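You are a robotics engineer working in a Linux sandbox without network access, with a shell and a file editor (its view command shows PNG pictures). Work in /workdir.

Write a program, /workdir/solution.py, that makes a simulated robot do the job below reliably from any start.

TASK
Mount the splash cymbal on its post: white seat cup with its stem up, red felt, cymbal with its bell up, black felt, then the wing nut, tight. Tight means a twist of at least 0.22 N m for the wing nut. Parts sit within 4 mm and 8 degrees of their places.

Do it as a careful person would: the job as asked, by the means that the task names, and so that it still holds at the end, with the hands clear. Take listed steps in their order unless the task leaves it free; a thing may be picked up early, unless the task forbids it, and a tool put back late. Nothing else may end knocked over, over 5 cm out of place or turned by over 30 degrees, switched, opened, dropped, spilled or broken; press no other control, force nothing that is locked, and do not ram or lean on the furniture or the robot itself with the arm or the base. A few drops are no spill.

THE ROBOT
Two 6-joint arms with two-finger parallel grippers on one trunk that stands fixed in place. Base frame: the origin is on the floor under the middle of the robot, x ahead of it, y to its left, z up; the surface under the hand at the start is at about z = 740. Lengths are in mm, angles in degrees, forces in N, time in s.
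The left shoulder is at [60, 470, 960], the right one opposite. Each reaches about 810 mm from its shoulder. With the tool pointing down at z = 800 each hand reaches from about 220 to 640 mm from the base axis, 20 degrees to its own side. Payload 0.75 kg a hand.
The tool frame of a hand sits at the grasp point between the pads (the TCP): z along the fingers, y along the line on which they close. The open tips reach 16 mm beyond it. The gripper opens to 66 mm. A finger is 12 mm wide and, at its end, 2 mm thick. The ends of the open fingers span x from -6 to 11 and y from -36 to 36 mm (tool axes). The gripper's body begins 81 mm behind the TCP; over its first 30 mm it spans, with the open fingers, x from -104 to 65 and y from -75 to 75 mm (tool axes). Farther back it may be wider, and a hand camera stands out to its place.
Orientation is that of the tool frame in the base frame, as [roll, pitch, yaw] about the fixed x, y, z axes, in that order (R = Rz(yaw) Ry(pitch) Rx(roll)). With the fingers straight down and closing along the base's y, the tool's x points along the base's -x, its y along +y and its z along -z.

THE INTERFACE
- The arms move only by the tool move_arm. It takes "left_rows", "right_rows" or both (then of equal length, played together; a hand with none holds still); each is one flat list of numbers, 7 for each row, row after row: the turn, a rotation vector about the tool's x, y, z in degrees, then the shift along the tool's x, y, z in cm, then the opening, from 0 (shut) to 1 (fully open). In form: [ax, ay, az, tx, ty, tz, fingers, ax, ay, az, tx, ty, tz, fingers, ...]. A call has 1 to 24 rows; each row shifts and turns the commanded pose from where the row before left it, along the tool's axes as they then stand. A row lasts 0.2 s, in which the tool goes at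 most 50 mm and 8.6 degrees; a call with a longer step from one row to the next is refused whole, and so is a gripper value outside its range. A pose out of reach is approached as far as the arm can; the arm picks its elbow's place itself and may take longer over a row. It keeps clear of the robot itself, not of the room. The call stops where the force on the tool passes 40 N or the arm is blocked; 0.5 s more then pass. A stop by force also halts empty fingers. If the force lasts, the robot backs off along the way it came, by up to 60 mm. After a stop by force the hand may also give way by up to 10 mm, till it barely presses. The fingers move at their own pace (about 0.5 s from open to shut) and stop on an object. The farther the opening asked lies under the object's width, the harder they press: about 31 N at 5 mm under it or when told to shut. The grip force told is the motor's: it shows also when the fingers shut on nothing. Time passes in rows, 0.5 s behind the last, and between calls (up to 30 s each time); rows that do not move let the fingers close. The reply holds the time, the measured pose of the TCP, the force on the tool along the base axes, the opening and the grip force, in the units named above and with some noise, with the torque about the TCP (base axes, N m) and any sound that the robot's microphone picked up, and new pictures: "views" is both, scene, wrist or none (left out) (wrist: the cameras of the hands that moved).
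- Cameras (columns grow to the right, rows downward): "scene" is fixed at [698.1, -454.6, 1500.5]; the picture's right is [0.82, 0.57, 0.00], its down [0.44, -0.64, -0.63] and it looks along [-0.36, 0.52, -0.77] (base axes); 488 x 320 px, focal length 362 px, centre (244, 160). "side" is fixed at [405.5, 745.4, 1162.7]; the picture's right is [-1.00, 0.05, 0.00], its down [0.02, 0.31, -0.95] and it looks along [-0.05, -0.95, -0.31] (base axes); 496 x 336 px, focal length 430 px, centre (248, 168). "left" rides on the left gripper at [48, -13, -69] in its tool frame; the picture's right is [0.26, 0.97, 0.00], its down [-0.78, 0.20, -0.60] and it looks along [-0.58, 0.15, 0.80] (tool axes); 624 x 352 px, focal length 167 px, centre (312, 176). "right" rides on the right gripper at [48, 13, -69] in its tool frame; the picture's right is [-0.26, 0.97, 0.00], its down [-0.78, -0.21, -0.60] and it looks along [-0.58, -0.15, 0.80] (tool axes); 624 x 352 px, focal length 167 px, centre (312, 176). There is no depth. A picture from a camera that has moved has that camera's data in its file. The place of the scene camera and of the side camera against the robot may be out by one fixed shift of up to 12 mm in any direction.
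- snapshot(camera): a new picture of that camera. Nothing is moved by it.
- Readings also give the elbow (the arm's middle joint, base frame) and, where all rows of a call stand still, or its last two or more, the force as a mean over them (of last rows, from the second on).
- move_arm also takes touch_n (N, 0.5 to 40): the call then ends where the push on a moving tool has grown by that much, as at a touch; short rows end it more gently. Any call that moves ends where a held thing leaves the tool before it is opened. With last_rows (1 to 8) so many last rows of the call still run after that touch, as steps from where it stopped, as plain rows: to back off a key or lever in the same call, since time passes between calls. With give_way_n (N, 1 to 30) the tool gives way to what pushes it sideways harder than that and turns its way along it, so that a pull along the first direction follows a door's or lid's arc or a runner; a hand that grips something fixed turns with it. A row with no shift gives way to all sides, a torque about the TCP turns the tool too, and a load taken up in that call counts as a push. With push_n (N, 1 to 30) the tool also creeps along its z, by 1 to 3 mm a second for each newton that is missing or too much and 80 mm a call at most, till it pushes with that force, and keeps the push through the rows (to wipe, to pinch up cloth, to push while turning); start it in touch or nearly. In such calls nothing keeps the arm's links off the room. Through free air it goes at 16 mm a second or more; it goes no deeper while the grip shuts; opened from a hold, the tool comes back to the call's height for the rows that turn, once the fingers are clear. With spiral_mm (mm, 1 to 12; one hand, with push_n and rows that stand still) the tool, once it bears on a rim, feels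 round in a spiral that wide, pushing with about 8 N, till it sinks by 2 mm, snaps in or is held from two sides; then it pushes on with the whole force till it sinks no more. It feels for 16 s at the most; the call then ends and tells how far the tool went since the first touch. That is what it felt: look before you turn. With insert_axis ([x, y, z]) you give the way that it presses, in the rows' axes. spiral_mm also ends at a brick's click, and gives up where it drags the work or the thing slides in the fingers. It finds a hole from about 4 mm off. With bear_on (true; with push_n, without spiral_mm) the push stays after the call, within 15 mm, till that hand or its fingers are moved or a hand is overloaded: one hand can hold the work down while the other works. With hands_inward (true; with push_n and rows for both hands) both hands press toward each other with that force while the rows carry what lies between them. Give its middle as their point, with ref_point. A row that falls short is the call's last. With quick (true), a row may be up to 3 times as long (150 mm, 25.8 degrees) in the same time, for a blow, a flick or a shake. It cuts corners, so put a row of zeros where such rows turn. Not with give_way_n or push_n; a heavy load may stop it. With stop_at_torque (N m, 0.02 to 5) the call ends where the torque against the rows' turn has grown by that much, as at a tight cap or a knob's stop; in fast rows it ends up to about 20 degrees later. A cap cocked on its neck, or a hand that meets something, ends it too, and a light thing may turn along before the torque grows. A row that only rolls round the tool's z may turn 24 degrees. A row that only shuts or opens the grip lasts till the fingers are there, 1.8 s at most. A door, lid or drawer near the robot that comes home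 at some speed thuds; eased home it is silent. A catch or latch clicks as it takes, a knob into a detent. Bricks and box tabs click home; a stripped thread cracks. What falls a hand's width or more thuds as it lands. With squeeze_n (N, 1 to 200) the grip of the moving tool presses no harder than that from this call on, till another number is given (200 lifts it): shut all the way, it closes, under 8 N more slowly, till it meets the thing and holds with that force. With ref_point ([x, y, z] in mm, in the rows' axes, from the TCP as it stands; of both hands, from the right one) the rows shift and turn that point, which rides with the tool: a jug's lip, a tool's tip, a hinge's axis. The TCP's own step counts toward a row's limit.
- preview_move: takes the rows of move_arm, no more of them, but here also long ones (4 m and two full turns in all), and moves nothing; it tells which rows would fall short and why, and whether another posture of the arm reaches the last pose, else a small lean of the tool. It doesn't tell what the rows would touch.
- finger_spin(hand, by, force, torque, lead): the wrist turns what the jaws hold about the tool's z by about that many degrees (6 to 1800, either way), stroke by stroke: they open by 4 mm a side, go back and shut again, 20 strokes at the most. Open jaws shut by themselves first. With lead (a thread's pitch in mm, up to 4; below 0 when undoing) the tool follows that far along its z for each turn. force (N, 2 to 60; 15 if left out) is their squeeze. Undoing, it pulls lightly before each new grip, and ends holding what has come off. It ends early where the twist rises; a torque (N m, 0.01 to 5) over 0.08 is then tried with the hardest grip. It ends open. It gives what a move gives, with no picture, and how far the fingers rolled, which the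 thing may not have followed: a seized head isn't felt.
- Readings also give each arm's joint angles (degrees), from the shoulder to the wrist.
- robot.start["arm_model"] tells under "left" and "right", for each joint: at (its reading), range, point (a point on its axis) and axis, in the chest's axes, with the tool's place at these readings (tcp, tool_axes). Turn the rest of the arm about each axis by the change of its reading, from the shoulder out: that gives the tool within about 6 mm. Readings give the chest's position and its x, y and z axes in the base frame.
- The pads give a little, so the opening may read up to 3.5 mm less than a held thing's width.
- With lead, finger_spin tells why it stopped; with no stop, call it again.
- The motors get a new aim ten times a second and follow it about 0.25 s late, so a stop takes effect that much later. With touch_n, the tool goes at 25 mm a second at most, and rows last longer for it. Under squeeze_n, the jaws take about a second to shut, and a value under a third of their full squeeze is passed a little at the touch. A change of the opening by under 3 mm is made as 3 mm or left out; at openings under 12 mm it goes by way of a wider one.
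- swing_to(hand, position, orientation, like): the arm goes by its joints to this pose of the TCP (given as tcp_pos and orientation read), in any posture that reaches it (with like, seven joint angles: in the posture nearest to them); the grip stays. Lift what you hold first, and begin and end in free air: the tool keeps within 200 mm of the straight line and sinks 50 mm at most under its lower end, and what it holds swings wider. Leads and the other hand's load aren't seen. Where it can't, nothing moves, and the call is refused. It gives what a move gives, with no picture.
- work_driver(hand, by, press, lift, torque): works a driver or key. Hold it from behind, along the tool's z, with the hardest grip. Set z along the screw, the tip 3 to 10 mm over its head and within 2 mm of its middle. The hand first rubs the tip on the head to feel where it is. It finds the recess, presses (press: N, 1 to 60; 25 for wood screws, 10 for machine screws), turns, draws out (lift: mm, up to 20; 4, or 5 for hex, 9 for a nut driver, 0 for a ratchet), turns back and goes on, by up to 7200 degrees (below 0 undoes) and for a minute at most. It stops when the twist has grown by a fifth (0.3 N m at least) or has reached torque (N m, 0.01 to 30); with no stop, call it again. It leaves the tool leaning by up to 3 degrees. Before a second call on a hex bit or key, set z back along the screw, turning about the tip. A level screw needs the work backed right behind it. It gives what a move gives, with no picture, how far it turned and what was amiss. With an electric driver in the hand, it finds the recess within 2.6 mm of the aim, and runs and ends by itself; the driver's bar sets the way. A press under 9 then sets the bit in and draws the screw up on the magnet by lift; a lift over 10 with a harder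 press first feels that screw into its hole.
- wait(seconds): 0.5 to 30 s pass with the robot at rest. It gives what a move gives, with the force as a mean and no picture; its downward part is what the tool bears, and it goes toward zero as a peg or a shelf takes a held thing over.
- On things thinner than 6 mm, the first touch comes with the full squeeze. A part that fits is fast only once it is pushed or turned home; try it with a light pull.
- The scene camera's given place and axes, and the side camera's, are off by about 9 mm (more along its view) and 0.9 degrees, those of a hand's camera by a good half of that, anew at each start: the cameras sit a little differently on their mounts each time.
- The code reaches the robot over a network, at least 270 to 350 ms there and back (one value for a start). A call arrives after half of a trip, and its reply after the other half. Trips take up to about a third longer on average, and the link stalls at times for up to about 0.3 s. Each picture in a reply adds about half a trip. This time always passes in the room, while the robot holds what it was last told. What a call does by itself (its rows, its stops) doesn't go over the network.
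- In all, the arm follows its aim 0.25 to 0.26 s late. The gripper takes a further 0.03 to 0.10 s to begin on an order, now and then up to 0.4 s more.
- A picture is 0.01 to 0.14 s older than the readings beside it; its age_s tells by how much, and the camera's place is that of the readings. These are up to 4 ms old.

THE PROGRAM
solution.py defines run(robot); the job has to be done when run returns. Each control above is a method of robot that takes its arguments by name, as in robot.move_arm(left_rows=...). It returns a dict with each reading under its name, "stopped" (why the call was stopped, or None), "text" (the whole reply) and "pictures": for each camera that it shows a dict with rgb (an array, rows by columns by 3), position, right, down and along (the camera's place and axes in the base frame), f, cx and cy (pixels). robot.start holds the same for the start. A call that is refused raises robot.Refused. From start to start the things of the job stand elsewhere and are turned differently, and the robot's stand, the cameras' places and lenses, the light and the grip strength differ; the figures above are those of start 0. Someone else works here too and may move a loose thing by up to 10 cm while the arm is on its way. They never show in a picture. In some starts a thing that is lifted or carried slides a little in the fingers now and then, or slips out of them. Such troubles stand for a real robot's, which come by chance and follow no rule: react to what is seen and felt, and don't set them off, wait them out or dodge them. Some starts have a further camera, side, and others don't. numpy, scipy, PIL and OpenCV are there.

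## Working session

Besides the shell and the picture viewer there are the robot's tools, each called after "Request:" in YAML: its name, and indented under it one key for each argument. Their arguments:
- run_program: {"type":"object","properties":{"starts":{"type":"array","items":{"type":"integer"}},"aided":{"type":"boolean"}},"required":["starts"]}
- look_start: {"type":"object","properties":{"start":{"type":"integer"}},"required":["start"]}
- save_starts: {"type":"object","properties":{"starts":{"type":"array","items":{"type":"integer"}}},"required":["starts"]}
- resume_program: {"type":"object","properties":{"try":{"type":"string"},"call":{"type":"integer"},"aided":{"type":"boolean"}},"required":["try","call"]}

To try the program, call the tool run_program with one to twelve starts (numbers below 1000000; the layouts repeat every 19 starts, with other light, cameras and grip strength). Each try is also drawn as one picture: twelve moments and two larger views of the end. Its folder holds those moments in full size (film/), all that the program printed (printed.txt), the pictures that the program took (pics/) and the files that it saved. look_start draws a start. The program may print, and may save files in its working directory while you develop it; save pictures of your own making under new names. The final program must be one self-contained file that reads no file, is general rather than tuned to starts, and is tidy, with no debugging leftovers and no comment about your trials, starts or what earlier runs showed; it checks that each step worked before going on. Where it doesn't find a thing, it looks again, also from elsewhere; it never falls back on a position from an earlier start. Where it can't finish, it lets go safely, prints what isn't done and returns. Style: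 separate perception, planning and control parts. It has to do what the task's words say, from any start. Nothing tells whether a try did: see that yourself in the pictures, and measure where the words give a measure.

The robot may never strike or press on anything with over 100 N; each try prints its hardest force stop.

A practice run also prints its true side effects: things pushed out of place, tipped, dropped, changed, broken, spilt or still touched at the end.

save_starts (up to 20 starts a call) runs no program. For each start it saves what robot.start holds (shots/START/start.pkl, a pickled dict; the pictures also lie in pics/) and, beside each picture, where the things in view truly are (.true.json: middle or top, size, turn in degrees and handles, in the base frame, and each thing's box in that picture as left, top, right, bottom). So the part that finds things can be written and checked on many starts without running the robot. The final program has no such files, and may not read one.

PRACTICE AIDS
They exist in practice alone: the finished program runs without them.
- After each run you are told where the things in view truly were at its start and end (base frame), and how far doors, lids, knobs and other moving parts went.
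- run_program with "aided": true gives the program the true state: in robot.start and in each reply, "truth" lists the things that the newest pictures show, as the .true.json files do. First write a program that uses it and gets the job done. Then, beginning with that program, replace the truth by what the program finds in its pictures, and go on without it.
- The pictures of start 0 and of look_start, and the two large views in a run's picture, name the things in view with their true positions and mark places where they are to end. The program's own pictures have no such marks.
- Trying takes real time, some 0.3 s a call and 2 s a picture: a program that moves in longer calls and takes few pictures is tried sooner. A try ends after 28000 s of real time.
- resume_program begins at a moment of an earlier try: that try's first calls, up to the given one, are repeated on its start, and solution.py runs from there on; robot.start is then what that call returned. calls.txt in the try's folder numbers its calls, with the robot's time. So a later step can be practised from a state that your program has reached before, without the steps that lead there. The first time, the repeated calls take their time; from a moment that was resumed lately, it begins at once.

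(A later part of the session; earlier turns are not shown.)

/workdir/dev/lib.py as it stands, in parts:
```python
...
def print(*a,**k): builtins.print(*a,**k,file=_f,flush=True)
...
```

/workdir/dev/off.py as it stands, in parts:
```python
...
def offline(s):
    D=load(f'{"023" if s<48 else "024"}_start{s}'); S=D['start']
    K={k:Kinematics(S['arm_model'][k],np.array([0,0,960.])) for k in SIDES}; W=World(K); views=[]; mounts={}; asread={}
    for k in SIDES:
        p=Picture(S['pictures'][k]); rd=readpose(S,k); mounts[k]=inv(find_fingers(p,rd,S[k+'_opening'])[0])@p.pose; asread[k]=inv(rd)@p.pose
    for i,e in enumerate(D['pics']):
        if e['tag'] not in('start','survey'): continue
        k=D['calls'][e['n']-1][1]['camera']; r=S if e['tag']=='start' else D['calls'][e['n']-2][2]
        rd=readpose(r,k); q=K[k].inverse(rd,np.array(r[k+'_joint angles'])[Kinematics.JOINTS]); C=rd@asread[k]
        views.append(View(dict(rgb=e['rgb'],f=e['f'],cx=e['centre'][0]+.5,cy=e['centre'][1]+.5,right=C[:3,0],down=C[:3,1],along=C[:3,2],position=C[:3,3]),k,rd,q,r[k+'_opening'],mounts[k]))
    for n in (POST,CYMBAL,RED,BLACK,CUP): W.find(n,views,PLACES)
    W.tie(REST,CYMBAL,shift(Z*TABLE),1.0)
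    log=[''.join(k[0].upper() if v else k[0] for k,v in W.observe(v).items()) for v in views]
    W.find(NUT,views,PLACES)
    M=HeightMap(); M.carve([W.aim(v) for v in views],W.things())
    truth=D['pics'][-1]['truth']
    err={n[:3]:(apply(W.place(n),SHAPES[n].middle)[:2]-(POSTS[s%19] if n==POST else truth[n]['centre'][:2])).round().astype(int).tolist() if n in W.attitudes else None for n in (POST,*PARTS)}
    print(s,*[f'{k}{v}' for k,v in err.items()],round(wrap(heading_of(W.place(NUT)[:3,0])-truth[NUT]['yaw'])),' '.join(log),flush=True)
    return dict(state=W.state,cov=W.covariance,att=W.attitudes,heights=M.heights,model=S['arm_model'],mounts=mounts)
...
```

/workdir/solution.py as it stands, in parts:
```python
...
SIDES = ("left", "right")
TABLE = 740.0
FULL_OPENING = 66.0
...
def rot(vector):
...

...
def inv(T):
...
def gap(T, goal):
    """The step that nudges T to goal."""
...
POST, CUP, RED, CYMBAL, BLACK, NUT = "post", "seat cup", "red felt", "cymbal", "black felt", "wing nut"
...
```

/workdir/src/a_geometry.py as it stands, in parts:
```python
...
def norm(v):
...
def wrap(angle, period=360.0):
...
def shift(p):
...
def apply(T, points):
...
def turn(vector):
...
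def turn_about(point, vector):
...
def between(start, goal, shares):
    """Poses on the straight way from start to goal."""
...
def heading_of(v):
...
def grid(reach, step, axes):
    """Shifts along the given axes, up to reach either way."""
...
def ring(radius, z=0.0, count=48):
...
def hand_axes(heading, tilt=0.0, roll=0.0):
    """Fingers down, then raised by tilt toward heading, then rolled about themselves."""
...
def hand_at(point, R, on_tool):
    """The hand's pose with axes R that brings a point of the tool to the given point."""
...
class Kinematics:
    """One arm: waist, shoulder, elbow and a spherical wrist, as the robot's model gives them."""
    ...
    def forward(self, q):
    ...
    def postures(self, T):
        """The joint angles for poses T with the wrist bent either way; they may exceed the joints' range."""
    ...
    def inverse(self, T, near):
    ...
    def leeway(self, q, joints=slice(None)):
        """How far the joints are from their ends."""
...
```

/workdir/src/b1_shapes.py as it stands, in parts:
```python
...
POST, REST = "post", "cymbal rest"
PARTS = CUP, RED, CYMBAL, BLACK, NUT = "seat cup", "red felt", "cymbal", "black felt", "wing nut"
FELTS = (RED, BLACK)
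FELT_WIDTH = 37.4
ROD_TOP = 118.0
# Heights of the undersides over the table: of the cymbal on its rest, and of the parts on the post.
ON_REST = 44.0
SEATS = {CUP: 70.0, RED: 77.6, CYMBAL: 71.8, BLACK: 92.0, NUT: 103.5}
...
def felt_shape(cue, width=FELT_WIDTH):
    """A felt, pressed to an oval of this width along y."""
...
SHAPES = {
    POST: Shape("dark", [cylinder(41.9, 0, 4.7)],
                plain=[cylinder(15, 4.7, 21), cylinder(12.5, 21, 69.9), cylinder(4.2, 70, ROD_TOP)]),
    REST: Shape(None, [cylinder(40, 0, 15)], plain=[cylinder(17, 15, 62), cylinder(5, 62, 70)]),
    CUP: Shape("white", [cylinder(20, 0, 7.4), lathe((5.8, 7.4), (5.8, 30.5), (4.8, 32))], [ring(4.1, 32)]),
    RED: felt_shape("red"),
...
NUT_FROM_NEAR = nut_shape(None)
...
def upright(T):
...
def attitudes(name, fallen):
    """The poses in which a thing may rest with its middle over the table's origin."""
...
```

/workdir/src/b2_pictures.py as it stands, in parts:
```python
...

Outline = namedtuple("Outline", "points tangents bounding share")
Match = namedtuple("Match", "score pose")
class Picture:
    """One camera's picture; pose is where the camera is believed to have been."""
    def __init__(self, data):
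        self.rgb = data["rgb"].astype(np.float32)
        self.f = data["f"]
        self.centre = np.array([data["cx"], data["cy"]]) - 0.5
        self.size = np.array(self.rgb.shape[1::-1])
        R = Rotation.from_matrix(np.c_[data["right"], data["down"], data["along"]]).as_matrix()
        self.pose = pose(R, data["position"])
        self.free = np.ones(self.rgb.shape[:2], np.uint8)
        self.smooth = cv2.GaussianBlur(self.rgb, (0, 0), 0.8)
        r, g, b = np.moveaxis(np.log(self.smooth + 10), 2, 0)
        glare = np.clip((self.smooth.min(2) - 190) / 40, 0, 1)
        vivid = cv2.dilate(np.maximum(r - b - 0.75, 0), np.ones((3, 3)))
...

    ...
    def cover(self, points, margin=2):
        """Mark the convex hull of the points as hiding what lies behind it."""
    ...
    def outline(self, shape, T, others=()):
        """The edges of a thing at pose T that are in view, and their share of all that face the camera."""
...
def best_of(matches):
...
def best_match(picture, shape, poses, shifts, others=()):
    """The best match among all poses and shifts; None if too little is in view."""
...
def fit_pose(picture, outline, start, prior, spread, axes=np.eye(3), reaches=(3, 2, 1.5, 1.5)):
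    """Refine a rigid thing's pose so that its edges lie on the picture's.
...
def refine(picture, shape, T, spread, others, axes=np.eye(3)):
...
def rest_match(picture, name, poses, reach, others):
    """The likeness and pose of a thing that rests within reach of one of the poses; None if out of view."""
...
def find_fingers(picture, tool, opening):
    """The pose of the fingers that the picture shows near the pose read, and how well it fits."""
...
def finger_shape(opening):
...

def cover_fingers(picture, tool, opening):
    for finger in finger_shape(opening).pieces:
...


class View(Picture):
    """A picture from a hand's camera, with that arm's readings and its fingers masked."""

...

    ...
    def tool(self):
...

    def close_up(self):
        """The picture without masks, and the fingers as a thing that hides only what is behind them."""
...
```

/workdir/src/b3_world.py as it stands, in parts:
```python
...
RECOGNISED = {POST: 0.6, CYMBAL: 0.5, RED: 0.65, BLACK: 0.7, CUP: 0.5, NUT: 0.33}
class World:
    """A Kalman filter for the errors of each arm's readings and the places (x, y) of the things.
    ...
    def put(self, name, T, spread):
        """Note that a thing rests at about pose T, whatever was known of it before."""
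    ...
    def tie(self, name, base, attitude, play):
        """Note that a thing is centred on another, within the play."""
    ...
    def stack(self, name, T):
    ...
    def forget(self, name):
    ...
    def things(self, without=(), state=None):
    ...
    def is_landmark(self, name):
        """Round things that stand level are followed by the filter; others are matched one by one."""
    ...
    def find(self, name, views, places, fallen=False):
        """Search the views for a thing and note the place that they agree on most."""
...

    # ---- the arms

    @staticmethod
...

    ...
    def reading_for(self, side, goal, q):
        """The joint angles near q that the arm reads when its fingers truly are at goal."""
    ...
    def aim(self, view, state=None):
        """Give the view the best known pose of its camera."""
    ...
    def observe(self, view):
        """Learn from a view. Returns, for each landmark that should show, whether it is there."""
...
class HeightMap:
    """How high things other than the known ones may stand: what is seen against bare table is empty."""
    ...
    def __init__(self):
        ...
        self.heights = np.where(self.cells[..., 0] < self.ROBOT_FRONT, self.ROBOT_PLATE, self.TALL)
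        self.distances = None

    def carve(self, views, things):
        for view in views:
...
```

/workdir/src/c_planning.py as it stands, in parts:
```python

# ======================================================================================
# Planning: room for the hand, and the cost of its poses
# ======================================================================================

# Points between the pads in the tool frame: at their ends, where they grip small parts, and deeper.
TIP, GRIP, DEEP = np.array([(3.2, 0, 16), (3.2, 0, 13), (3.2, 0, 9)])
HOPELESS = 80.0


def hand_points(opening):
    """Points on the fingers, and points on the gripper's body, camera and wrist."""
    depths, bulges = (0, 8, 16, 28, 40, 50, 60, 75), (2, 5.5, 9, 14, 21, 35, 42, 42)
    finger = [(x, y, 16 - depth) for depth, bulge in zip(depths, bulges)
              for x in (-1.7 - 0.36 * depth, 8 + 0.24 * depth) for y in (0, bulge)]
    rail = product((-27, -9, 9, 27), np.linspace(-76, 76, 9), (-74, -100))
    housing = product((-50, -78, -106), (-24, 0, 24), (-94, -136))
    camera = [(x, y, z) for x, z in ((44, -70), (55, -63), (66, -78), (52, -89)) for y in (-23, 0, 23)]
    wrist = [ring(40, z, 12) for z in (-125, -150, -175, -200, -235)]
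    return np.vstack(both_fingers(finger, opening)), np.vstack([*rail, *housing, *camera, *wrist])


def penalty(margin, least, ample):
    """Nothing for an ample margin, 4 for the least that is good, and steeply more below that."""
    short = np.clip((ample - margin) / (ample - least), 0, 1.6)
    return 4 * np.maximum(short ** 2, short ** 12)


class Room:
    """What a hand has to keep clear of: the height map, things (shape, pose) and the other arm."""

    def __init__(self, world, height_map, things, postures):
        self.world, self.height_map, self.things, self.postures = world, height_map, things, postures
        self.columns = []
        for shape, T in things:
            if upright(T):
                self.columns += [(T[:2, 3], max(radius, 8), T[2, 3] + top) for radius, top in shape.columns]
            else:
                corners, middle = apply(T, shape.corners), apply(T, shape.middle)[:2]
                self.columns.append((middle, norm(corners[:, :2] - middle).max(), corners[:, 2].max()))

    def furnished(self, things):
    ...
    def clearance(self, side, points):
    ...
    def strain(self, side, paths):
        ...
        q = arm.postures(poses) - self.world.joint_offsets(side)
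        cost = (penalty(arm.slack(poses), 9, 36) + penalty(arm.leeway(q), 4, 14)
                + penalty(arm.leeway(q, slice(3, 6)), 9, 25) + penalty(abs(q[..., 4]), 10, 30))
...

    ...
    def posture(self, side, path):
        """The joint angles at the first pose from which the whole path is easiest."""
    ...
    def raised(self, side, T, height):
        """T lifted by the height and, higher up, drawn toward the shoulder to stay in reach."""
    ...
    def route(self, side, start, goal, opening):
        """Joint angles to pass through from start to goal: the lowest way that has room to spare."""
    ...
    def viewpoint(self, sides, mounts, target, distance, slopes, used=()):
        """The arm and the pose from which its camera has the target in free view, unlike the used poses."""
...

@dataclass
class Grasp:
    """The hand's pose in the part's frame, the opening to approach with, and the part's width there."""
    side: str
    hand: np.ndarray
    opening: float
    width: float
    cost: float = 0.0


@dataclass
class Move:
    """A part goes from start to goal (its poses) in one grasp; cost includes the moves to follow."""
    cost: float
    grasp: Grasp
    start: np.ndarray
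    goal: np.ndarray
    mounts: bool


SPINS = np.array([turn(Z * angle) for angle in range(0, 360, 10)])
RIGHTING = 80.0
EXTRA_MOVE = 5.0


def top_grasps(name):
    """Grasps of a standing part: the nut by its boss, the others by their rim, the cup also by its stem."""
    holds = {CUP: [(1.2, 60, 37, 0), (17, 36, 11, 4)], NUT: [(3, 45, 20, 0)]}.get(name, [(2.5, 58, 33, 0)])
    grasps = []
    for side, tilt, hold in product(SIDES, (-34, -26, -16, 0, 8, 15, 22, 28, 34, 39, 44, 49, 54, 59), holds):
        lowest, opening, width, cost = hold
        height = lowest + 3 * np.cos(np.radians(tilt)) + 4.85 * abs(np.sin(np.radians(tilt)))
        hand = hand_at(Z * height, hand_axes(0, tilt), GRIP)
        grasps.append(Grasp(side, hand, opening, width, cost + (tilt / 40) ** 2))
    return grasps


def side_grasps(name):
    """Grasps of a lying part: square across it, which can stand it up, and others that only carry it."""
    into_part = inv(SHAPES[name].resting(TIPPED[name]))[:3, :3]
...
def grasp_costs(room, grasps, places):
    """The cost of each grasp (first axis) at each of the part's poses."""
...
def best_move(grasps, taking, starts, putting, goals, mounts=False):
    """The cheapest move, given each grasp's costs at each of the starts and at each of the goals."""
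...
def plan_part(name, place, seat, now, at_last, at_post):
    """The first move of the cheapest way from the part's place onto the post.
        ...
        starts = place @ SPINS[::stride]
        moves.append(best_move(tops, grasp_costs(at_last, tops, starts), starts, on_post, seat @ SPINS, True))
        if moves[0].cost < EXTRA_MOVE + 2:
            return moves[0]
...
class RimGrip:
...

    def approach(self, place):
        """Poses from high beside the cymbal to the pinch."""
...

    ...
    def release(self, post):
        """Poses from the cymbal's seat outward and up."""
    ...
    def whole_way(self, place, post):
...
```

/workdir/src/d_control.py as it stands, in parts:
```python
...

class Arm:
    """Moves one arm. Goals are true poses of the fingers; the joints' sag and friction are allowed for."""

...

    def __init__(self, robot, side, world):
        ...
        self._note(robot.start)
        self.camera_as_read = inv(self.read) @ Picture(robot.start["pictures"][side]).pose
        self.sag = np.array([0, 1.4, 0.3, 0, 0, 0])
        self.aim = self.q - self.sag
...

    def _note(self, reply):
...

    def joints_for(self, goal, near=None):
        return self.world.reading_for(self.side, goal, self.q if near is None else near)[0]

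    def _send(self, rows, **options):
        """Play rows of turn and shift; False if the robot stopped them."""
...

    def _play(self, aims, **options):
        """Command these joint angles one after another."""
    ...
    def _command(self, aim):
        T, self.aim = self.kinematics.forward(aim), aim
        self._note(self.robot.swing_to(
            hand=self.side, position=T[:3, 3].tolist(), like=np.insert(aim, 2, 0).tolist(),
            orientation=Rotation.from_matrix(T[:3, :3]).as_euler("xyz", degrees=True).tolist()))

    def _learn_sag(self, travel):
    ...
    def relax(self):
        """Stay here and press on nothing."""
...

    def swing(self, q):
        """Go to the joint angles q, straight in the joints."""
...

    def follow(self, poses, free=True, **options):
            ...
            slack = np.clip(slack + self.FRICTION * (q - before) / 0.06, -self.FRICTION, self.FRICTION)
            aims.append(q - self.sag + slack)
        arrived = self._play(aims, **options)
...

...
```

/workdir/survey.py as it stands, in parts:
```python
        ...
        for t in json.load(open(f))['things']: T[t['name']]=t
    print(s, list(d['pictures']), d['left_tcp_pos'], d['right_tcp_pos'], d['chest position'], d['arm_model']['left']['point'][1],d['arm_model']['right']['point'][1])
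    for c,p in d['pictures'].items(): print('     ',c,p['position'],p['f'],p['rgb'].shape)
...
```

View /workdir/v/a.png

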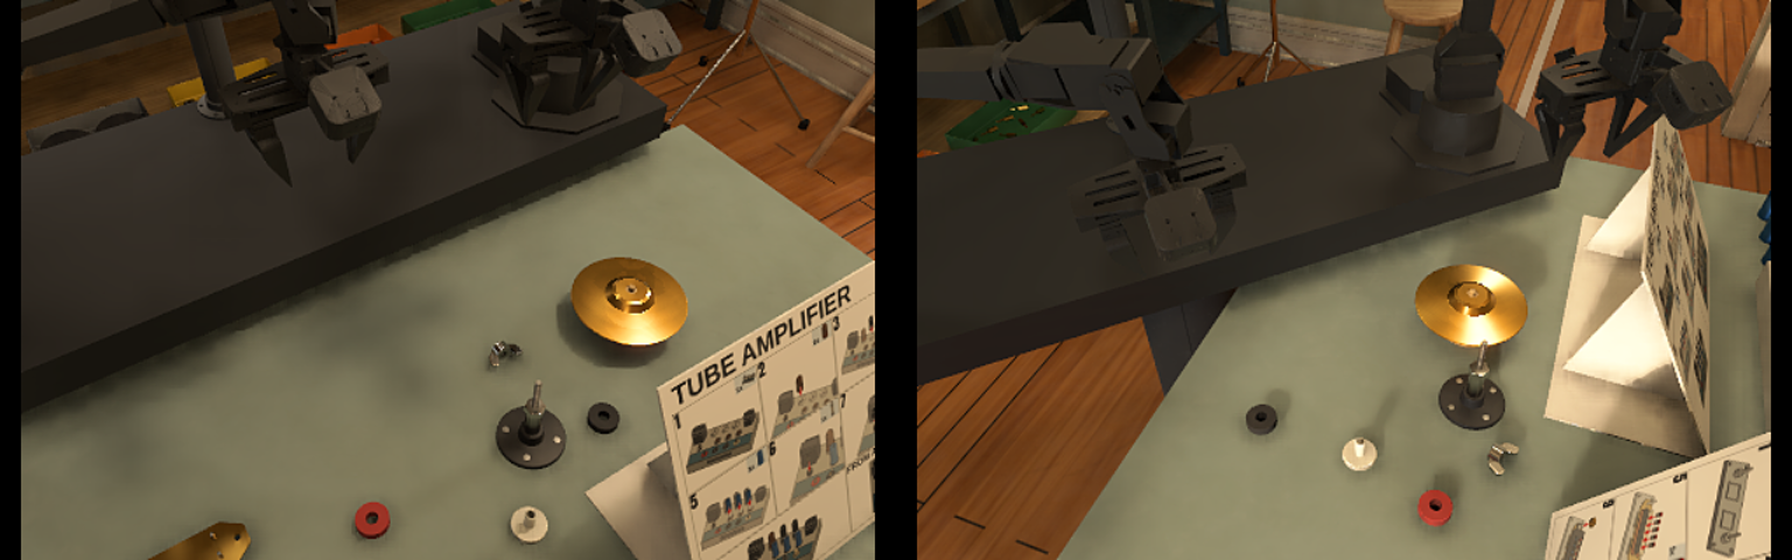

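```bash
cd /workdir; python - <<'EOF'
p='src/c_planning.py'; s=open(p).read()
s=s.replace("penalty(arm.leeway(q), 4, 14)","penalty(arm.leeway(q), 1.5, 12)").replace("(17, 36, 11, 4)","(19, 36, 11, 4)")
s=s.replace('''        moves.append(best_move(tops, grasp_costs(at_last, tops, starts), starts, on_post, seat @ SPINS, True))
''','''        overhang = penalty(at_last.clearance(SIDES[0], place[:3, 3] + 20 * Z) - shape.radius, 2, 10)
        moves.append(best_move(tops, grasp_costs(at_last, tops, starts) + overhang, starts, on_post, seat @ SPINS, True))
''')
a=s.index('@dataclass\nclass Orbit')
s=s[:a]+'''@dataclass
class Orbit:
    """The tilted hand circles the rod between the headings middle + span and middle - span."""
    side: str
    tilt: float
    middle: float
    span: float

    def hand(self, nut, heading, by_wings):
        """The hand that holds the nut (the middle of its underside) by its wing tips or by its boss."""
        height, on_tool = (20.5, DEEP) if by_wings else (10.5, GRIP)
        return hand_at(nut + Z * height, hand_axes(heading, self.tilt), on_tool)

    def arc(self, nut, start, end, by_wings, pace):
        count = int(abs(end - start) / pace) + 1
        return [self.hand(nut, heading, by_wings) for heading in np.linspace(start, end, count + 1)[1:]]

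    def sweep(self, nut):
        return [self.hand(nut, self.middle + offset, True) for offset in np.linspace(self.span, -self.span, 7)]

    def next_stroke(self, wings):
        """The heading at which the longest stroke begins, and whether it takes the nut by its wing tips."""
        options = []
        for by_wings, tolerance in ((True, 6), (False, 18)):
            latest = self.middle + self.span + tolerance
            aligned = latest - (latest - wings - 90 * by_wings) % 180
            options.append((min(self.middle + self.span, aligned + tolerance * (not by_wings)), by_wings))
        return max(options)


def plan_orbit(nut, room):
    options = []
    for side, tilt, offset, span in product(SIDES, range(8, 50, 3), range(-20, 21, 10), (36, 48)):
        radial = heading_of(nut - room.world.kinematics[side].shoulder)
        orbit = Orbit(side, tilt, radial + offset, span)
        cost = room.cost(side, np.array([orbit.sweep(nut)]), FULL_OPENING)[0] + (tilt / 30) ** 2 - span / 15
        options.append((cost, orbit))
    return min(options, key=lambda option: option[0])[1]
'''
open(p,'w').write(s)

p='src/b3_world.py'; s=open(p).read()
s=s.replace('''        self.distances = None

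''','''        self.carve([], [])

''')
s+='''
    def table_places(self):
        """Places (x, y) on or beside the bare table, within the arms' reach."""
        near = cv2.dilate((self.heights == 0).astype(np.uint8), np.ones((9, 9))) > 0
        return self.cells[near & (self.cells[..., 0] < 700) & (abs(self.cells[..., 1]) < 520)][:, :2]
'''
open(p,'w').write(s)

p='src/d_control.py'; s=open(p).read()
s=s.replace('''class Arm:
''','''class Setback(Exception):
    """A step went wrong in a way that is worth another attempt."""


class Deadlock(Exception):
    """The job cannot be finished."""


class Arm:
''')
s=s.replace('''        self.camera_as_read = inv(self.read) @ Picture(robot.start["pictures"][side]).pose
''','''        picture = Picture(robot.start["pictures"][side])
        self.camera_as_read = inv(self.read) @ picture.pose
        self.mount = inv(find_fingers(picture, self.read, self.opening)[0]) @ picture.pose
''')
a=s.index('    def joints_for'); b=s.index('    def _send'); s=s[:a]+s[b:]
a=s.index('    def swing(')
s=s[:a]+'''    def swing(self, q, halvings=2):
        """Go through free air to the joint angles q, straight in the joints."""
        travel = q - self.q
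        try:
            self._command(q - self.sag + self.FRICTION * np.tanh(travel / 0.1))
        except self.robot.Refused:
            if not halvings:
                raise Setback("a swing was refused") from None
            self.swing(q - travel / 2, halvings - 1)
            return self.swing(q, halvings - 1)
        if self.stopped:
            raise Setback(self.stopped)
        self._learn_sag(travel)

    def follow(self, poses, free=True, **options):
        """Pass through the poses, a row for each; False if stopped, which in free air is a setback."""
        path = [self.q]
        for T in poses:
            path.append(self.world.reading_for(self.side, T, path[-1]))
        slack, aims = np.clip(self.aim + self.sag - self.q, -self.FRICTION, self.FRICTION), []
        for before, q in zip(path, path[1:]):
            slack = np.clip(slack + self.FRICTION * (q - before) / 0.06, -self.FRICTION, self.FRICTION)
            aims.append(q - self.sag + slack)
        arrived = self._play(aims, **options)
        if free and not arrived:
            raise Setback(self.stopped)
        if free:
            self._learn_sag((abs(slack) == self.FRICTION) * np.sign(slack) * abs(path[-1] - path[0]))
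        return arrived

    def line(self, goal, pace=12.0, **options):
        """Go straight to the goal, by about pace mm a row."""
        step = gap(self.pose, goal)
        count = int(max(norm(step[3:]), 3 * norm(step[:3])) / pace) + 1
        return self.follow(between(self.pose, goal, np.arange(1, count + 1) / count), **options)

    def seek(self, push, width):
        """Press down and feel round for a hole."""
        self._send([np.zeros(6)] * 4, push_n=push, spiral_mm=width, insert_axis=(-self.pose[2, :3]).tolist())
        self.relax()

    def grip(self, opening, **options):
        self.fingers = float(np.clip(opening / FULL_OPENING, 0, 1))
        self._send([np.zeros(6)], **options)

    def photograph(self):
        """A view from the hand; the readings are brought up to date with it."""
        data = self.robot.snapshot(camera=self.side)["pictures"][self.side]
        self.read = camera_pose(data) @ inv(self.camera_as_read)
        self.q = self.kinematics.inverse(self.read, self.q)
        return self.world.aim(View(data, self.side, self.read, self.q, self.opening, self.mount))
'''
s=s.replace('''        T, self.aim = self.kinematics.forward(aim), aim
        self._note(self.robot.swing_to(
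            hand=self.side, position=T[:3, 3].tolist(), like=np.insert(aim, 2, 0).tolist(),
            orientation=Rotation.from_matrix(T[:3, :3]).as_euler("xyz", degrees=True).tolist()))
''','''        aim = np.clip(aim, *self.kinematics.range.T)
        T = self.kinematics.forward(aim)
        self._note(self.robot.swing_to(
            hand=self.side, position=T[:3, 3].tolist(), like=np.insert(aim, 2, 0).tolist(),
            orientation=Rotation.from_matrix(T[:3, :3]).as_euler("xyz", degrees=True).tolist()))
        self.aim = self.q.copy() if self.stopped else aim
''')
s=s.replace("aims.append(q - self.sag + slack)","aims.append(np.clip(q - self.sag + slack, *self.kinematics.range.T))")
open(p,'w').write(s)

p='src/b2_pictures.py'; s=open(p).read()
s=s.replace('''        R = Rotation.from_matrix(np.c_[data["right"], data["down"], data["along"]]).as_matrix()
        self.pose = pose(R, data["position"])
''','''        self.pose = camera_pose(data)
''')
s=s.replace('''Outline = namedtuple("Outline"''','''def camera_pose(data):
    return pose(Rotation.from_matrix(np.c_[data["right"], data["down"], data["along"]]).as_matrix(), data["position"])


Outline = namedtuple("Outline"''')
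a=s.index('def cover_fingers'); b=s.index('class View'); s=s[:a]+s[b:]
open(p,'w').write(s)
EOF
cat > src/e_job.py <<'EOF'


class Cell:
    """Both arms with what is known of the room: travelling, looking and searching."""

    PARKING = (320, 450, 1090)
    # For the left hand, and mirrored for the right: its place, its tilt, and the way its camera faces.
    SURVEY = [(360, 300, 1050, 5, 25), (400, 130, 1050, 15, -5), (400, 90, 1042, 8, 95),
              (470, 140, 1045, 10, -20), (400, 90, 1042, 8, -100), (335, -20, 1042, 17, -25)]
    SEARCH = [(x, y) for y in (0, -150, 150, -300, 300) for x in (400, 550)]

    def __init__(self, robot):
        chest = np.round(robot.start["chest position"], -1)
        self.world = World({side: Kinematics(robot.start["arm_model"][side], chest) for side in SIDES})
        self.arms = {side: Arm(robot, side, self.world) for side in SIDES}
        self.height_map = HeightMap()
        self.parked = {}
        for side, mirror in zip(SIDES, (1, -1)):
            T = pose(hand_axes(0), np.multiply(self.PARKING, [1, mirror, 1]))
            self.parked[side] = min(self.world.kinematics[side].postures(T), key=lambda q: abs(q[3]))

    def room(self, *without):
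        """The room with the idle arm parked."""
        return Room(self.world, self.height_map, self.world.things(without), self.parked)

    def room_now(self, *without):
        return Room(self.world, self.height_map, self.world.things(without),
                    {side: arm.q for side, arm in self.arms.items()})

    def other(self, arm):
        return self.arms[SIDES[arm.side == "left"]]

    # ---- travelling

    def _swing(self, arm, goal, extras=()):
        for q in self.room_now().furnished(list(extras)).route(arm.side, arm.q, goal, arm.opening):
            arm.swing(q)

    def park(self, arm, extras=()):
        if abs(arm.q - self.parked[arm.side]).max() > 6:
            self._swing(arm, self.parked[arm.side], extras)

    def travel(self, arm, path, extras=()):
        """Bring a hand to the start of a path. The other arm makes way, unless it holds the extras."""
        if not extras:
            self.park(self.other(arm))
        self._swing(arm, self.room().posture(arm.side, path), extras)

    def rise(self, arm, height=165):
        """Lift the finger tips to this height over the table."""
        lift = TABLE + height - apply(arm.pose, TIP)[2]
        if lift > 5:
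            arm.line(self.room().raised(arm.side, arm.pose, lift), 14)

    # ---- looking

    def look(self, arm, hidden_by=()):
        """A view, learnt from, and for each landmark in it whether it is there."""
        view = arm.photograph()
        for shape, T in hidden_by:
            view.cover(apply(T, shape.corners), 6)
        return view, self.world.observe(view)

    def look_at(self, target, distance, sides=SIDES, used=None):
        """A view of the target from a pose other than the used ones, to which it is added."""
        used = [] if used is None else used
        mounts = {side: arm.mount for side, arm in self.arms.items()}
        side, T = self.room().viewpoint(sides, mounts, target, distance, (25, 35, 45, 55), used)
        used.append(T)
        self.travel(self.arms[side], [T])
        self.arms[side].grip(FULL_OPENING)
        return self.look(self.arms[side])[0]

    def survey(self):
        """Look over the whole table: find the things, the free room, and the errors of the arms."""
        world, views = self.world, []
        for side, mirror in zip(SIDES, (1, -1)):
            for x, y, z, tilt, facing in self.SURVEY:
                point = np.array([x, y * mirror, z])
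                heading = heading_of(point - world.kinematics[side].shoulder)
                self.travel(self.arms[side], [pose(hand_axes(heading, tilt, heading - facing * mirror), point)])
                views.append(self.arms[side].photograph())
        anywhere = np.array(list(product(range(250, 700, 6), range(-500, 500, 6))), float)
        for name in (POST, CYMBAL, RED, BLACK, CUP):
            world.find(name, views, anywhere)
        for view in views:
            world.observe(view)
        self.height_map.carve([world.aim(view) for view in views], world.things())
        world.find(NUT, views, self.height_map.table_places())
        self.height_map.carve([], world.things())

    def inspect(self, name, sides=SIDES):
        """Look at a thing from near and note how it lies; forget it if it is not there."""
        world, shape = self.world, SHAPES[name]
        middle = apply(world.place(name), shape.middle)
        view = self.look_at(middle, 130 + 1.8 * shape.radius, sides)
        if not world.recognise(name, view, [shift([*middle[:2], 0]) @ T for T in attitudes(name, True)], 16):
            world.forget(name)
        return name in world.attitudes

    def locate(self, name, near=None):
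        """Make sure of where a thing is: by its known place, round the place near, or all over the table."""
        world, used = self.world, []
        places = self.height_map.table_places()
        for target in [near] * (0 if near is None else 3) + self.SEARCH + [None]:
            if name in world.attitudes:
                places = places[norm(places - apply(world.place(name), SHAPES[name].middle)[:2]) > 20]
                if self.inspect(name):
                    return self.height_map.carve([], world.things())
            if target is not None:
                view = self.look_at(np.r_[target[:2], TABLE], 230 + 1.5 * SHAPES[name].radius, used=used)
                world.find(name, [view], places, fallen=True)
        raise Deadlock(f"the {name} was not found")

    def confirm(self, name, arm):
        """Look at a thing that the hand is about to take; a setback if it has gone."""
        view, there = self.look(arm)
        if not self.world.is_landmark(name):
            place = self.world.place(name)
            middle = apply(place, SHAPES[name].middle)
            poses = [turn_about(middle, Z * angle) @ place for angle in range(-12, 13, 4)]
            there[name] = self.world.recognise(name, view, poses, 7)
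        if not there.get(name, True):
            raise Setback(f"the {name} is no longer where it was")


# ======================================================================================
# The job
# ======================================================================================

@dataclass
class Load:
    """A part in a hand: its pose in the tool frame, and the hand's pose where it was taken."""
    name: str
    arm: Arm
    grasp: Grasp
    held: np.ndarray
    home: np.ndarray

    @property
    def pose(self):
        return self.arm.pose @ self.held

    @property
    def gripped(self):
        return self.arm.opening > 0.6 * self.grasp.width


class Job(Cell):
    ATTEMPTS = 8

    def __init__(self, robot):
        super().__init__(robot)
        self.load = None
        self.reserved = []
        self.last_at = {}
        self.tight = False

    def run(self):
        self.survey()
        for name in (POST, *PARTS):
            if name not in self.world.attitudes or name == NUT:
                self.locate(name)
        self.world.tie(REST, CYMBAL, shift(Z * TABLE), 1.0)
        for name in (NUT, BLACK):
            self.persist(name, self.make_ready)
        for name in PARTS:
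            self.persist(name, self.mount_cymbal if name == CYMBAL else self.mount)
        self.tighten()

    def unfinished(self):
        return [f"{name} not mounted" for name in PARTS if name not in self.world.on_post] + \
            ["wing nut not tight"] * (not self.tight)

    def persist(self, name, step):
        """Repeat a step on a part until it says that it is done, finding the part anew after setbacks."""
        for _ in range(self.ATTEMPTS):
            try:
                if name not in self.world.attitudes:
                    self.locate(name, self.last_at.get(name))
                self.last_at[name] = self.world.place(name)[:3, 3]
                if step(name):
                    return
            except Setback as setback:
                print(f"{name}: {setback}; trying again")
                self.world.forget(name)
                self.let_go()
        raise Deadlock(f"the {name} could not be handled")

    def let_go(self):
        """Put back whatever is held, and lift the hands clear."""
        load, self.load = self.load, None
        if load and load.gripped:
            self.rise(load.arm)
            self.lower(load.arm, shift(2 * Z) @ load.home)
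            load.arm.grip(load.grasp.opening)
        elif load:
            self.last_at[load.name] = load.pose[:3, 3]
        for arm in self.arms.values():
            self.rise(arm)
            arm.grip(FULL_OPENING)

    # ---- the small parts

    def seat(self, name, height=None):
        return shift([*self.world.place(POST)[:2, 3], TABLE + (SEATS[name] if height is None else height)])

    def stack_under(self, name):
        return [(SHAPES[POST], self.world.place(POST))] + \
            [(SHAPES[under], self.seat(under)) for under in PARTS[:PARTS.index(name)]]

    def plan(self, name):
        at_post = self.room(POST, *PARTS[:PARTS.index(name) + 1])
        at_last = at_post.furnished(self.stack_under(name) + self.reserved)
        move = plan_part(name, self.world.place(name), self.seat(name), self.room(name), at_last, at_post)
        if move.cost > HOPELESS:
            raise Deadlock(f"the {name} lies where no hand can take it")
        return move

    def make_ready(self, name):
        """Bring a part a move nearer to standing where it can be taken for mounting; True if it does."""
        move = self.plan(name)
        if not move.mounts:
            self.put_down(self.take(name, move), move.goal)
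        return move.mounts

    def mount(self, name):
        move = self.plan(name)
        (self.put_on if move.mounts else self.put_down)(self.take(name, move), move.goal)
        return name in self.world.on_post

    def take(self, name, move):
        world, room, grasp = self.world, self.room(), move.grasp
        arm, spin = self.arms[grasp.side], inv(world.place(name)) @ move.start
        hand = lambda height: room.raised(arm.side, world.place(name) @ spin @ grasp.hand, height)
        self.travel(arm, [hand(height) for height in (150, 45, 0)])
        arm.grip(grasp.opening)
        self.confirm(name, arm)
        for height, pace in ((50, 12), (15, 6)):
            arm.line(hand(height), pace)
            self.confirm(name, arm)
        if not arm.line(hand(0), 4, free=False) or gap(hand(0), arm.pose)[5] > 5:
            raise Setback("the fingers did not get down")
        home, held = arm.pose, inv(arm.pose) @ world.place(name) @ spin
        held[1, 3] = inv(grasp.hand)[1, 3]
        arm.grip(0, squeeze_n=4 if name in FELTS else 200)
        if abs(arm.opening - grasp.width) > 7:
            arm.grip(grasp.opening)
            raise Setback("the grip missed")
        world.forget(name)
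        self.load = Load(name, arm, grasp, held, home)
        arm.line(room.raised(arm.side, home, 40), 10)
        self.see_load()
        self.rise(arm)
        return self.load

    def see_load(self):
        """Measure how the part sits in the fingers; a setback if it is gone."""
        load = self.load
        shape = shape_in_hand(load.name, load.arm.opening)
        view = self.look(load.arm, [(shape, load.pose)])[0]
        T, share = fit_in_hand(view, shape, load.pose, self.world.things())
        if not load.gripped:
            raise Setback("it slipped out of the fingers")
        if share > 0.4:
            load.held = inv(load.arm.pose) @ T

    def lower(self, arm, goal):
        """Bring a hand down to a goal on the table."""
        path = [self.room().raised(arm.side, goal, height) for height in (150, 20, 0)]
        self.travel(arm, path)
        arm.line(path[1])
        arm.line(goal, 3, free=False)

    def put_down(self, load, goal):
        self.lower(load.arm, shift(0.5 * Z) @ goal @ inv(load.held))
        if not load.gripped:
            raise Setback("it slipped out of the fingers")
        load.arm.grip(load.grasp.opening)
        self.load = None
        self.last_at[load.name] = goal[:3, 3]
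        self.world.put(load.name, pose(p=[*apply(goal, SHAPES[load.name].middle)[:2], TABLE]), 5)
        self.rise(load.arm)
        self.inspect(load.name)

    def put_on(self, load, goal):
        """Thread the part onto the rod, lower it to its seat, let go and see that it sits there."""
        name, arm, spin = load.name, load.arm, pose(goal[:3, :3])
        over = lambda height, aside=(0, 0, 0): shift(aside) @ self.seat(name, height) @ spin @ inv(load.held)
        height = lambda: load.pose[2, 3] - TABLE
        self.travel(arm, [over(152), over(SEATS[name])])
        entered = 107 if name in FELTS else 113
        for aside in [(0, 0, 0), (0, 0, 0), *ring(2.5, 0, 4)]:
            arm.line(over(132), 6)
            self.see_load()
            arm.line(over(122, aside), 3)
            arm.line(over(entered, aside), 2.5, free=False)
            if name == NUT or name == CUP and height() > entered + 2.5:
                arm.seek(5, 4)
            self.see_load()
            if height() < entered + 2.5 and norm(gap(load.pose, self.seat(name))[3:5]) < 3.5:
                break
        else:
            raise Setback("it would not go onto the rod")
        for stop in () if name == NUT else (98, SEATS[name] + 1):
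            arm.line(over(stop), 3, free=False)
            if name == CUP and height() > stop + 2.5:
                arm.seek(5, 4)
        arm.grip(load.grasp.opening)
        self.load, self.last_at[name] = None, goal[:3, 3]
        self.rise(arm, 150)
        self.check_seat(name, arm, load.pose)

    def check_seat(self, name, arm, expected):
        view = self.look(arm, [])[0]
        match = find_on_post(name, view, self.seat(name), self.world.things())
        if not match or match.score < 0.6 * RECOGNISED[name]:
            raise Setback("it is not on the post")
        self.world.stack(name, match.pose if name == NUT else self.seat(name))

    # ---- the cymbal

    def plan_cymbal(self, *ignored):
        rest = [(SHAPES[REST], self.world.place(REST))]
        return plan_cymbal(self.world.place(CYMBAL), self.seat(CYMBAL)[:3, 3],
                           self.room(POST, REST, *PARTS[:3], *ignored), self.stack_under(CYMBAL), rest)

    def mount_cymbal(self, name):
        world, grip = self.world, self.plan_cymbal()
        arm = self.arms[grip.side]
        if not self.inspect(name, [grip.side]):
            return False
        world.tie(REST, CYMBAL, shift(Z * TABLE), 1.0)
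        self.pinch(arm, grip)
        self.hang(arm, grip)
        return True

    def pinch(self, arm, grip):
        """Take the cymbal off its rest and carry it over the post."""
        world, post = self.world, self.seat(CYMBAL)[:3, 3]
        approach = lambda: grip.approach(world.place(CYMBAL))
        self.travel(arm, grip.whole_way(world.place(CYMBAL), post))
        arm.grip(grip.OPENING)
        for stage, pace in ((1, 12), (2, 5)):
            self.confirm(CYMBAL, arm)
            arm.line(approach()[stage], pace)
        self.look(arm)
        arm.line(approach()[3], 5, free=False)
        place = world.place(CYMBAL)
        world.forget(CYMBAL)
        arm.grip(0, squeeze_n=8)
        arm.line(grip.hand(place[:3, 3], grip.taking, grip.DEPTH, 68, 8), 3, free=False)
        arm.grip(0, squeeze_n=200)
        carry = grip.carry(place, post)
        arm.line(carry[0], 6)
        arm.line(carry[-1], 14)

    def hang(self, arm, grip):
        """Lower the cymbal onto the post under the eye of the other hand's camera."""
        world, watcher, shape = self.world, self.other(arm), SHAPES[CYMBAL]
        held = grip.held()
        extras = [(shape, arm.pose @ held)]
        room = self.room_now().furnished(extras)
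        T = room.viewpoint([watcher.side], {watcher.side: watcher.mount}, self.seat(CYMBAL, 85)[:3, 3], 260, (42, 50, 58))[1]
        self.travel(watcher, [T], extras)
        R = arm.pose[:3, :3]
        over = lambda height: hand_at(self.seat(CYMBAL, height)[:3, 3], R, apply(held, HOLE))

        def see():
            view = self.look(watcher, [(shape, arm.pose @ held)])[0]
            T, share = fit_cymbal(view, arm.pose @ held, [(finger_shape(arm.opening), arm.pose)] + world.things())
            if share < 0.4:
                raise Setback("it is not in the fingers")
            return inv(arm.pose) @ T

        held = see()
        arm.line(over(132), 6)
        held = see()
        arm.line(over(122), 3)
        for height in (108, 100, 94):
            arm.line(over(height), 3, free=False)
            held = see()
        arm.grip(grip.RELEASE)
        for T in grip.release(self.seat(CYMBAL)[:3, 3])[2:]:
            arm.line(T, 6)
        view = self.look(watcher)[0]
        T, share = fit_cymbal(view, self.seat(CYMBAL), world.things())
        if share < 0.4 or norm(apply(T, HOLE) - apply(self.seat(CYMBAL), HOLE)) > 6:
            raise Deadlock("the cymbal does not sit on its felt")
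        world.stack(CYMBAL, self.seat(CYMBAL))
        self.park(watcher)

    # ---- the nut

    def see_nut(self, arm, wings):
        """The heading of the nut's wings, looked for near the given one, and the middle of its underside."""
        view = self.look(arm)[0]
        match = find_on_post(NUT, view, self.seat(NUT), self.world.things([NUT]))
        if not match or match.score < 0.2:
            raise Setback("the nut is not on the rod")
        self.world.stack(NUT, match.pose)
        return wings + wrap(heading_of(match.pose[:3, 0]) - wings, 180), self.world.place(NUT)[:3, 3]

    def tighten(self):
        nut = self.world.place(NUT)[:3, 3]
        orbit = plan_orbit(nut, self.room(NUT, POST, CUP, RED, BLACK))
        arm = self.arms[orbit.side]
        self.travel(arm, [shift(45 * Z) @ orbit.hand(nut, orbit.middle, False), *orbit.sweep(nut)])
        arm.grip(FULL_OPENING)
        wings, nut = self.see_nut(arm, 0)
        arm.line(orbit.hand(nut, orbit.middle, True), 6)
        heading, end, stalls = orbit.middle, orbit.middle - orbit.span, 0
        for _ in range(60):
            start, by_wings = orbit.next_stroke(wings)
            arm.follow(orbit.arc(nut, heading, start, by_wings, 8))
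            arm.grip(0, squeeze_n=200)
            pace = 6 if nut[2] > TABLE + SEATS[NUT] + 3 else 3
            arm.follow(orbit.arc(nut, start, end, by_wings, pace), free=False, stop_at_torque=0.5)
            arm.relax()
            arm.grip(FULL_OPENING)
            heading = orbit.middle + wrap(heading_of(arm.pose[:3, 1]) - 90 - orbit.middle)
            before, (wings, nut) = wings, self.see_nut(arm, wings + (heading - start) / 2)
            stalls = stalls + 1 if before - wings < 8 else 0
            if stalls == 2:
                self.tight = True
                return
        raise Deadlock("the nut does not get tight")


def run(robot):
    job = Job(robot)
    try:
        job.run()
    except (Deadlock, Setback, robot.Refused) as problem:
        print(f"Stopped: {problem}. Not done: {', '.join(job.unfinished())}.")
    job.let_go()
    for arm in job.arms.values():
        job.park(arm)
EOF
python - <<'EOF'
p='/workdir/src/b2_pictures.py'; s=open(p).read()
s+='''

# ======================================================================================
# Perception: parts in the hand and on the post
# ======================================================================================

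def shape_in_hand(name, opening):
    if name in FELTS:
        return felt_shape(SHAPES[name].cue, np.clip(opening + 1, 28, FELT_WIDTH))
    return NUT_FROM_NEAR if name == NUT else SHAPES[name]


def fit_in_hand(view, shape, expected, others):
    """The pose of a part that may have slid or tipped between the pads, and how well it fits."""
    bare, fingers = view.close_up()
    axes, others = view.tool[:3, :3], fingers + others
    match = best_match(bare, shape, [expected], grid(8, 0.7, axes.T[::2]), others)
    fits = [fit_pose(bare, lambda T: bare.outline(shape, T, others), start, expected, [2, 8, 2, 3, 0.7, 3], axes, (5, 3, 2, 1.5))
            for start in (expected, match.pose if match else expected)]
    return max(fits, key=lambda fit: fit[1])


def fit_cymbal(view, expected, others):
    """The pose of the cymbal near the expected one, and how well it fits."""
    bare, fingers = view.close_up()
    shape, others = SHAPES[CYMBAL], fingers + others
    match = best_match(bare, shape, [expected], grid(14, 2, (X, Y, Z)), others)
    return fit_pose(bare, lambda T: bare.outline(shape, T, others), match.pose if match else expected, expected,
                    [8, 8, 0.1, 10, 10, 10], reaches=(8, 5, 3, 2, 1.5))


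def find_on_post(name, view, seat, others):
    """The likeness and pose of a small part somewhere on the rod, at or over its seat."""
    bare, fingers = view.close_up()
    shape, others = NUT_FROM_NEAR if name == NUT else SHAPES[name], fingers + others
    rises = np.arange(-2, TABLE + ROD_TOP - seat[2, 3], 0.7)
    shifts = (np.outer(rises, Z)[:, None] + grid(1.4, 0.7, (X, Y))).reshape(-1, 3)
    poses = [seat @ turn(Z * angle) for angle in (range(0, 180, 5) if name == NUT else [0])]
    match = best_match(bare, shape, poses, shifts, others)
    return match and refine(bare, shape, match.pose, [2, 2, 4, 0.7, 0.7, 4], others)
'''
open(p,'w').write(s)
p='/workdir/src/b3_world.py'; s=open(p).read()
s=s.replace('''    # ---- the arms
''','''    def recognise(self, name, view, poses, reach):
        """Look in a near view for a thing within reach of one of the poses, and note its place."""
        bare, fingers = view.close_up()
        others = fingers + self.things([name, REST][:1 + (name == CYMBAL)])
        groups = [[T for T in poses if upright(T) == standing] for standing in (True, False)]
        match = best_of(rest_match(bare, name, group, reach, others) for group in groups if group)
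        recognised = bool(match) and match.score > RECOGNISED[name]
        if recognised:
            self.put(name, match.pose, 3)
        return recognised

    # ---- the arms
''')
open(p,'w').write(s)
p='/workdir/src/b1_shapes.py'; s=open(p).read()
s=s.replace("ROD_TOP = 118.0\n","ROD_TOP = 118.0\nHOLE = Z * 19.5\n")
open(p,'w').write(s)
p='/workdir/src/c_planning.py'; s=open(p).read()
s=s.replace('''    def approach(self, place):''','''    def held(self):
        """The cymbal's usual pose in the tool frame: it droops by the slope of its cone."""
        level = hand_axes(0, 90, self.roll)
        return pose(level.T @ rot(Y * 10.5), TIP + level.T @ [self.DEPTH - 1, 0, -15])

    def approach(self, place):''')
open(p,'w').write(s)
EOF
grep -n "held\|^\[" runs/020_start29/dev.txt | grep -v "held .*felt\|held seat" | head; grep -n "splash\|cymbal:" runs/020_start29/dev.txt | head -20
```

```text
86:[ 4.07 17.2  58.4 ]
89:[ 4.84 16.24 59.67] [ -1.56  -2.96 125.83]
244:   # 350 move_arm stopped in row 1 (left hand): the held thing left the tool; the commanded pose is now the measured one []
73:cymbal: c[386.0, 237.0, 794.0] yaw -105.0 tilt 0 z[784.0, 804.0]
76:cymbal: c[386.0, 236.0, 795.0] yaw -105.0 tilt 4 z[779.0, 811.0]
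79:cymbal: c[385.0, 237.0, 799.0] yaw -105.0 tilt 16 z[764.0, 833.0]
82:cymbal: c[385.0, 237.0, 799.0] yaw -105.0 tilt 16 z[764.0, 833.0]
85:cymbal: c[384.0, 239.0, 895.0] yaw -105.0 tilt 10 z[869.0, 921.0]
88:cymbal: c[508.0, 49.0, 857.0] yaw -85.0 tilt 11 z[829.0, 885.0]
95:cymbal: c[509.0, 52.0, 850.0] yaw -84.0 tilt 11 z[823.0, 877.0]
100:cymbal: c[510.0, 51.0, 840.0] yaw -84.0 tilt 11 z[813.0, 867.0]
105:cymbal: c[508.0, 51.0, 831.0] yaw -84.0 tilt 11 z[804.0, 858.0]
110:cymbal: c[508.0, 51.0, 826.0] yaw -84.0 tilt 11 z[799.0, 852.0]
113:cymbal: c[509.0, 50.0, 822.0] yaw -85.0 tilt 0 z[812.0, 832.0]
115:cymbal: c[509.0, 50.0, 822.0] yaw -85.0 tilt 0 z[812.0, 832.0]
248:cymbal: c[509.0, 50.0, 822.0] yaw -85.0 tilt 0 z[812.0, 832.0]
```

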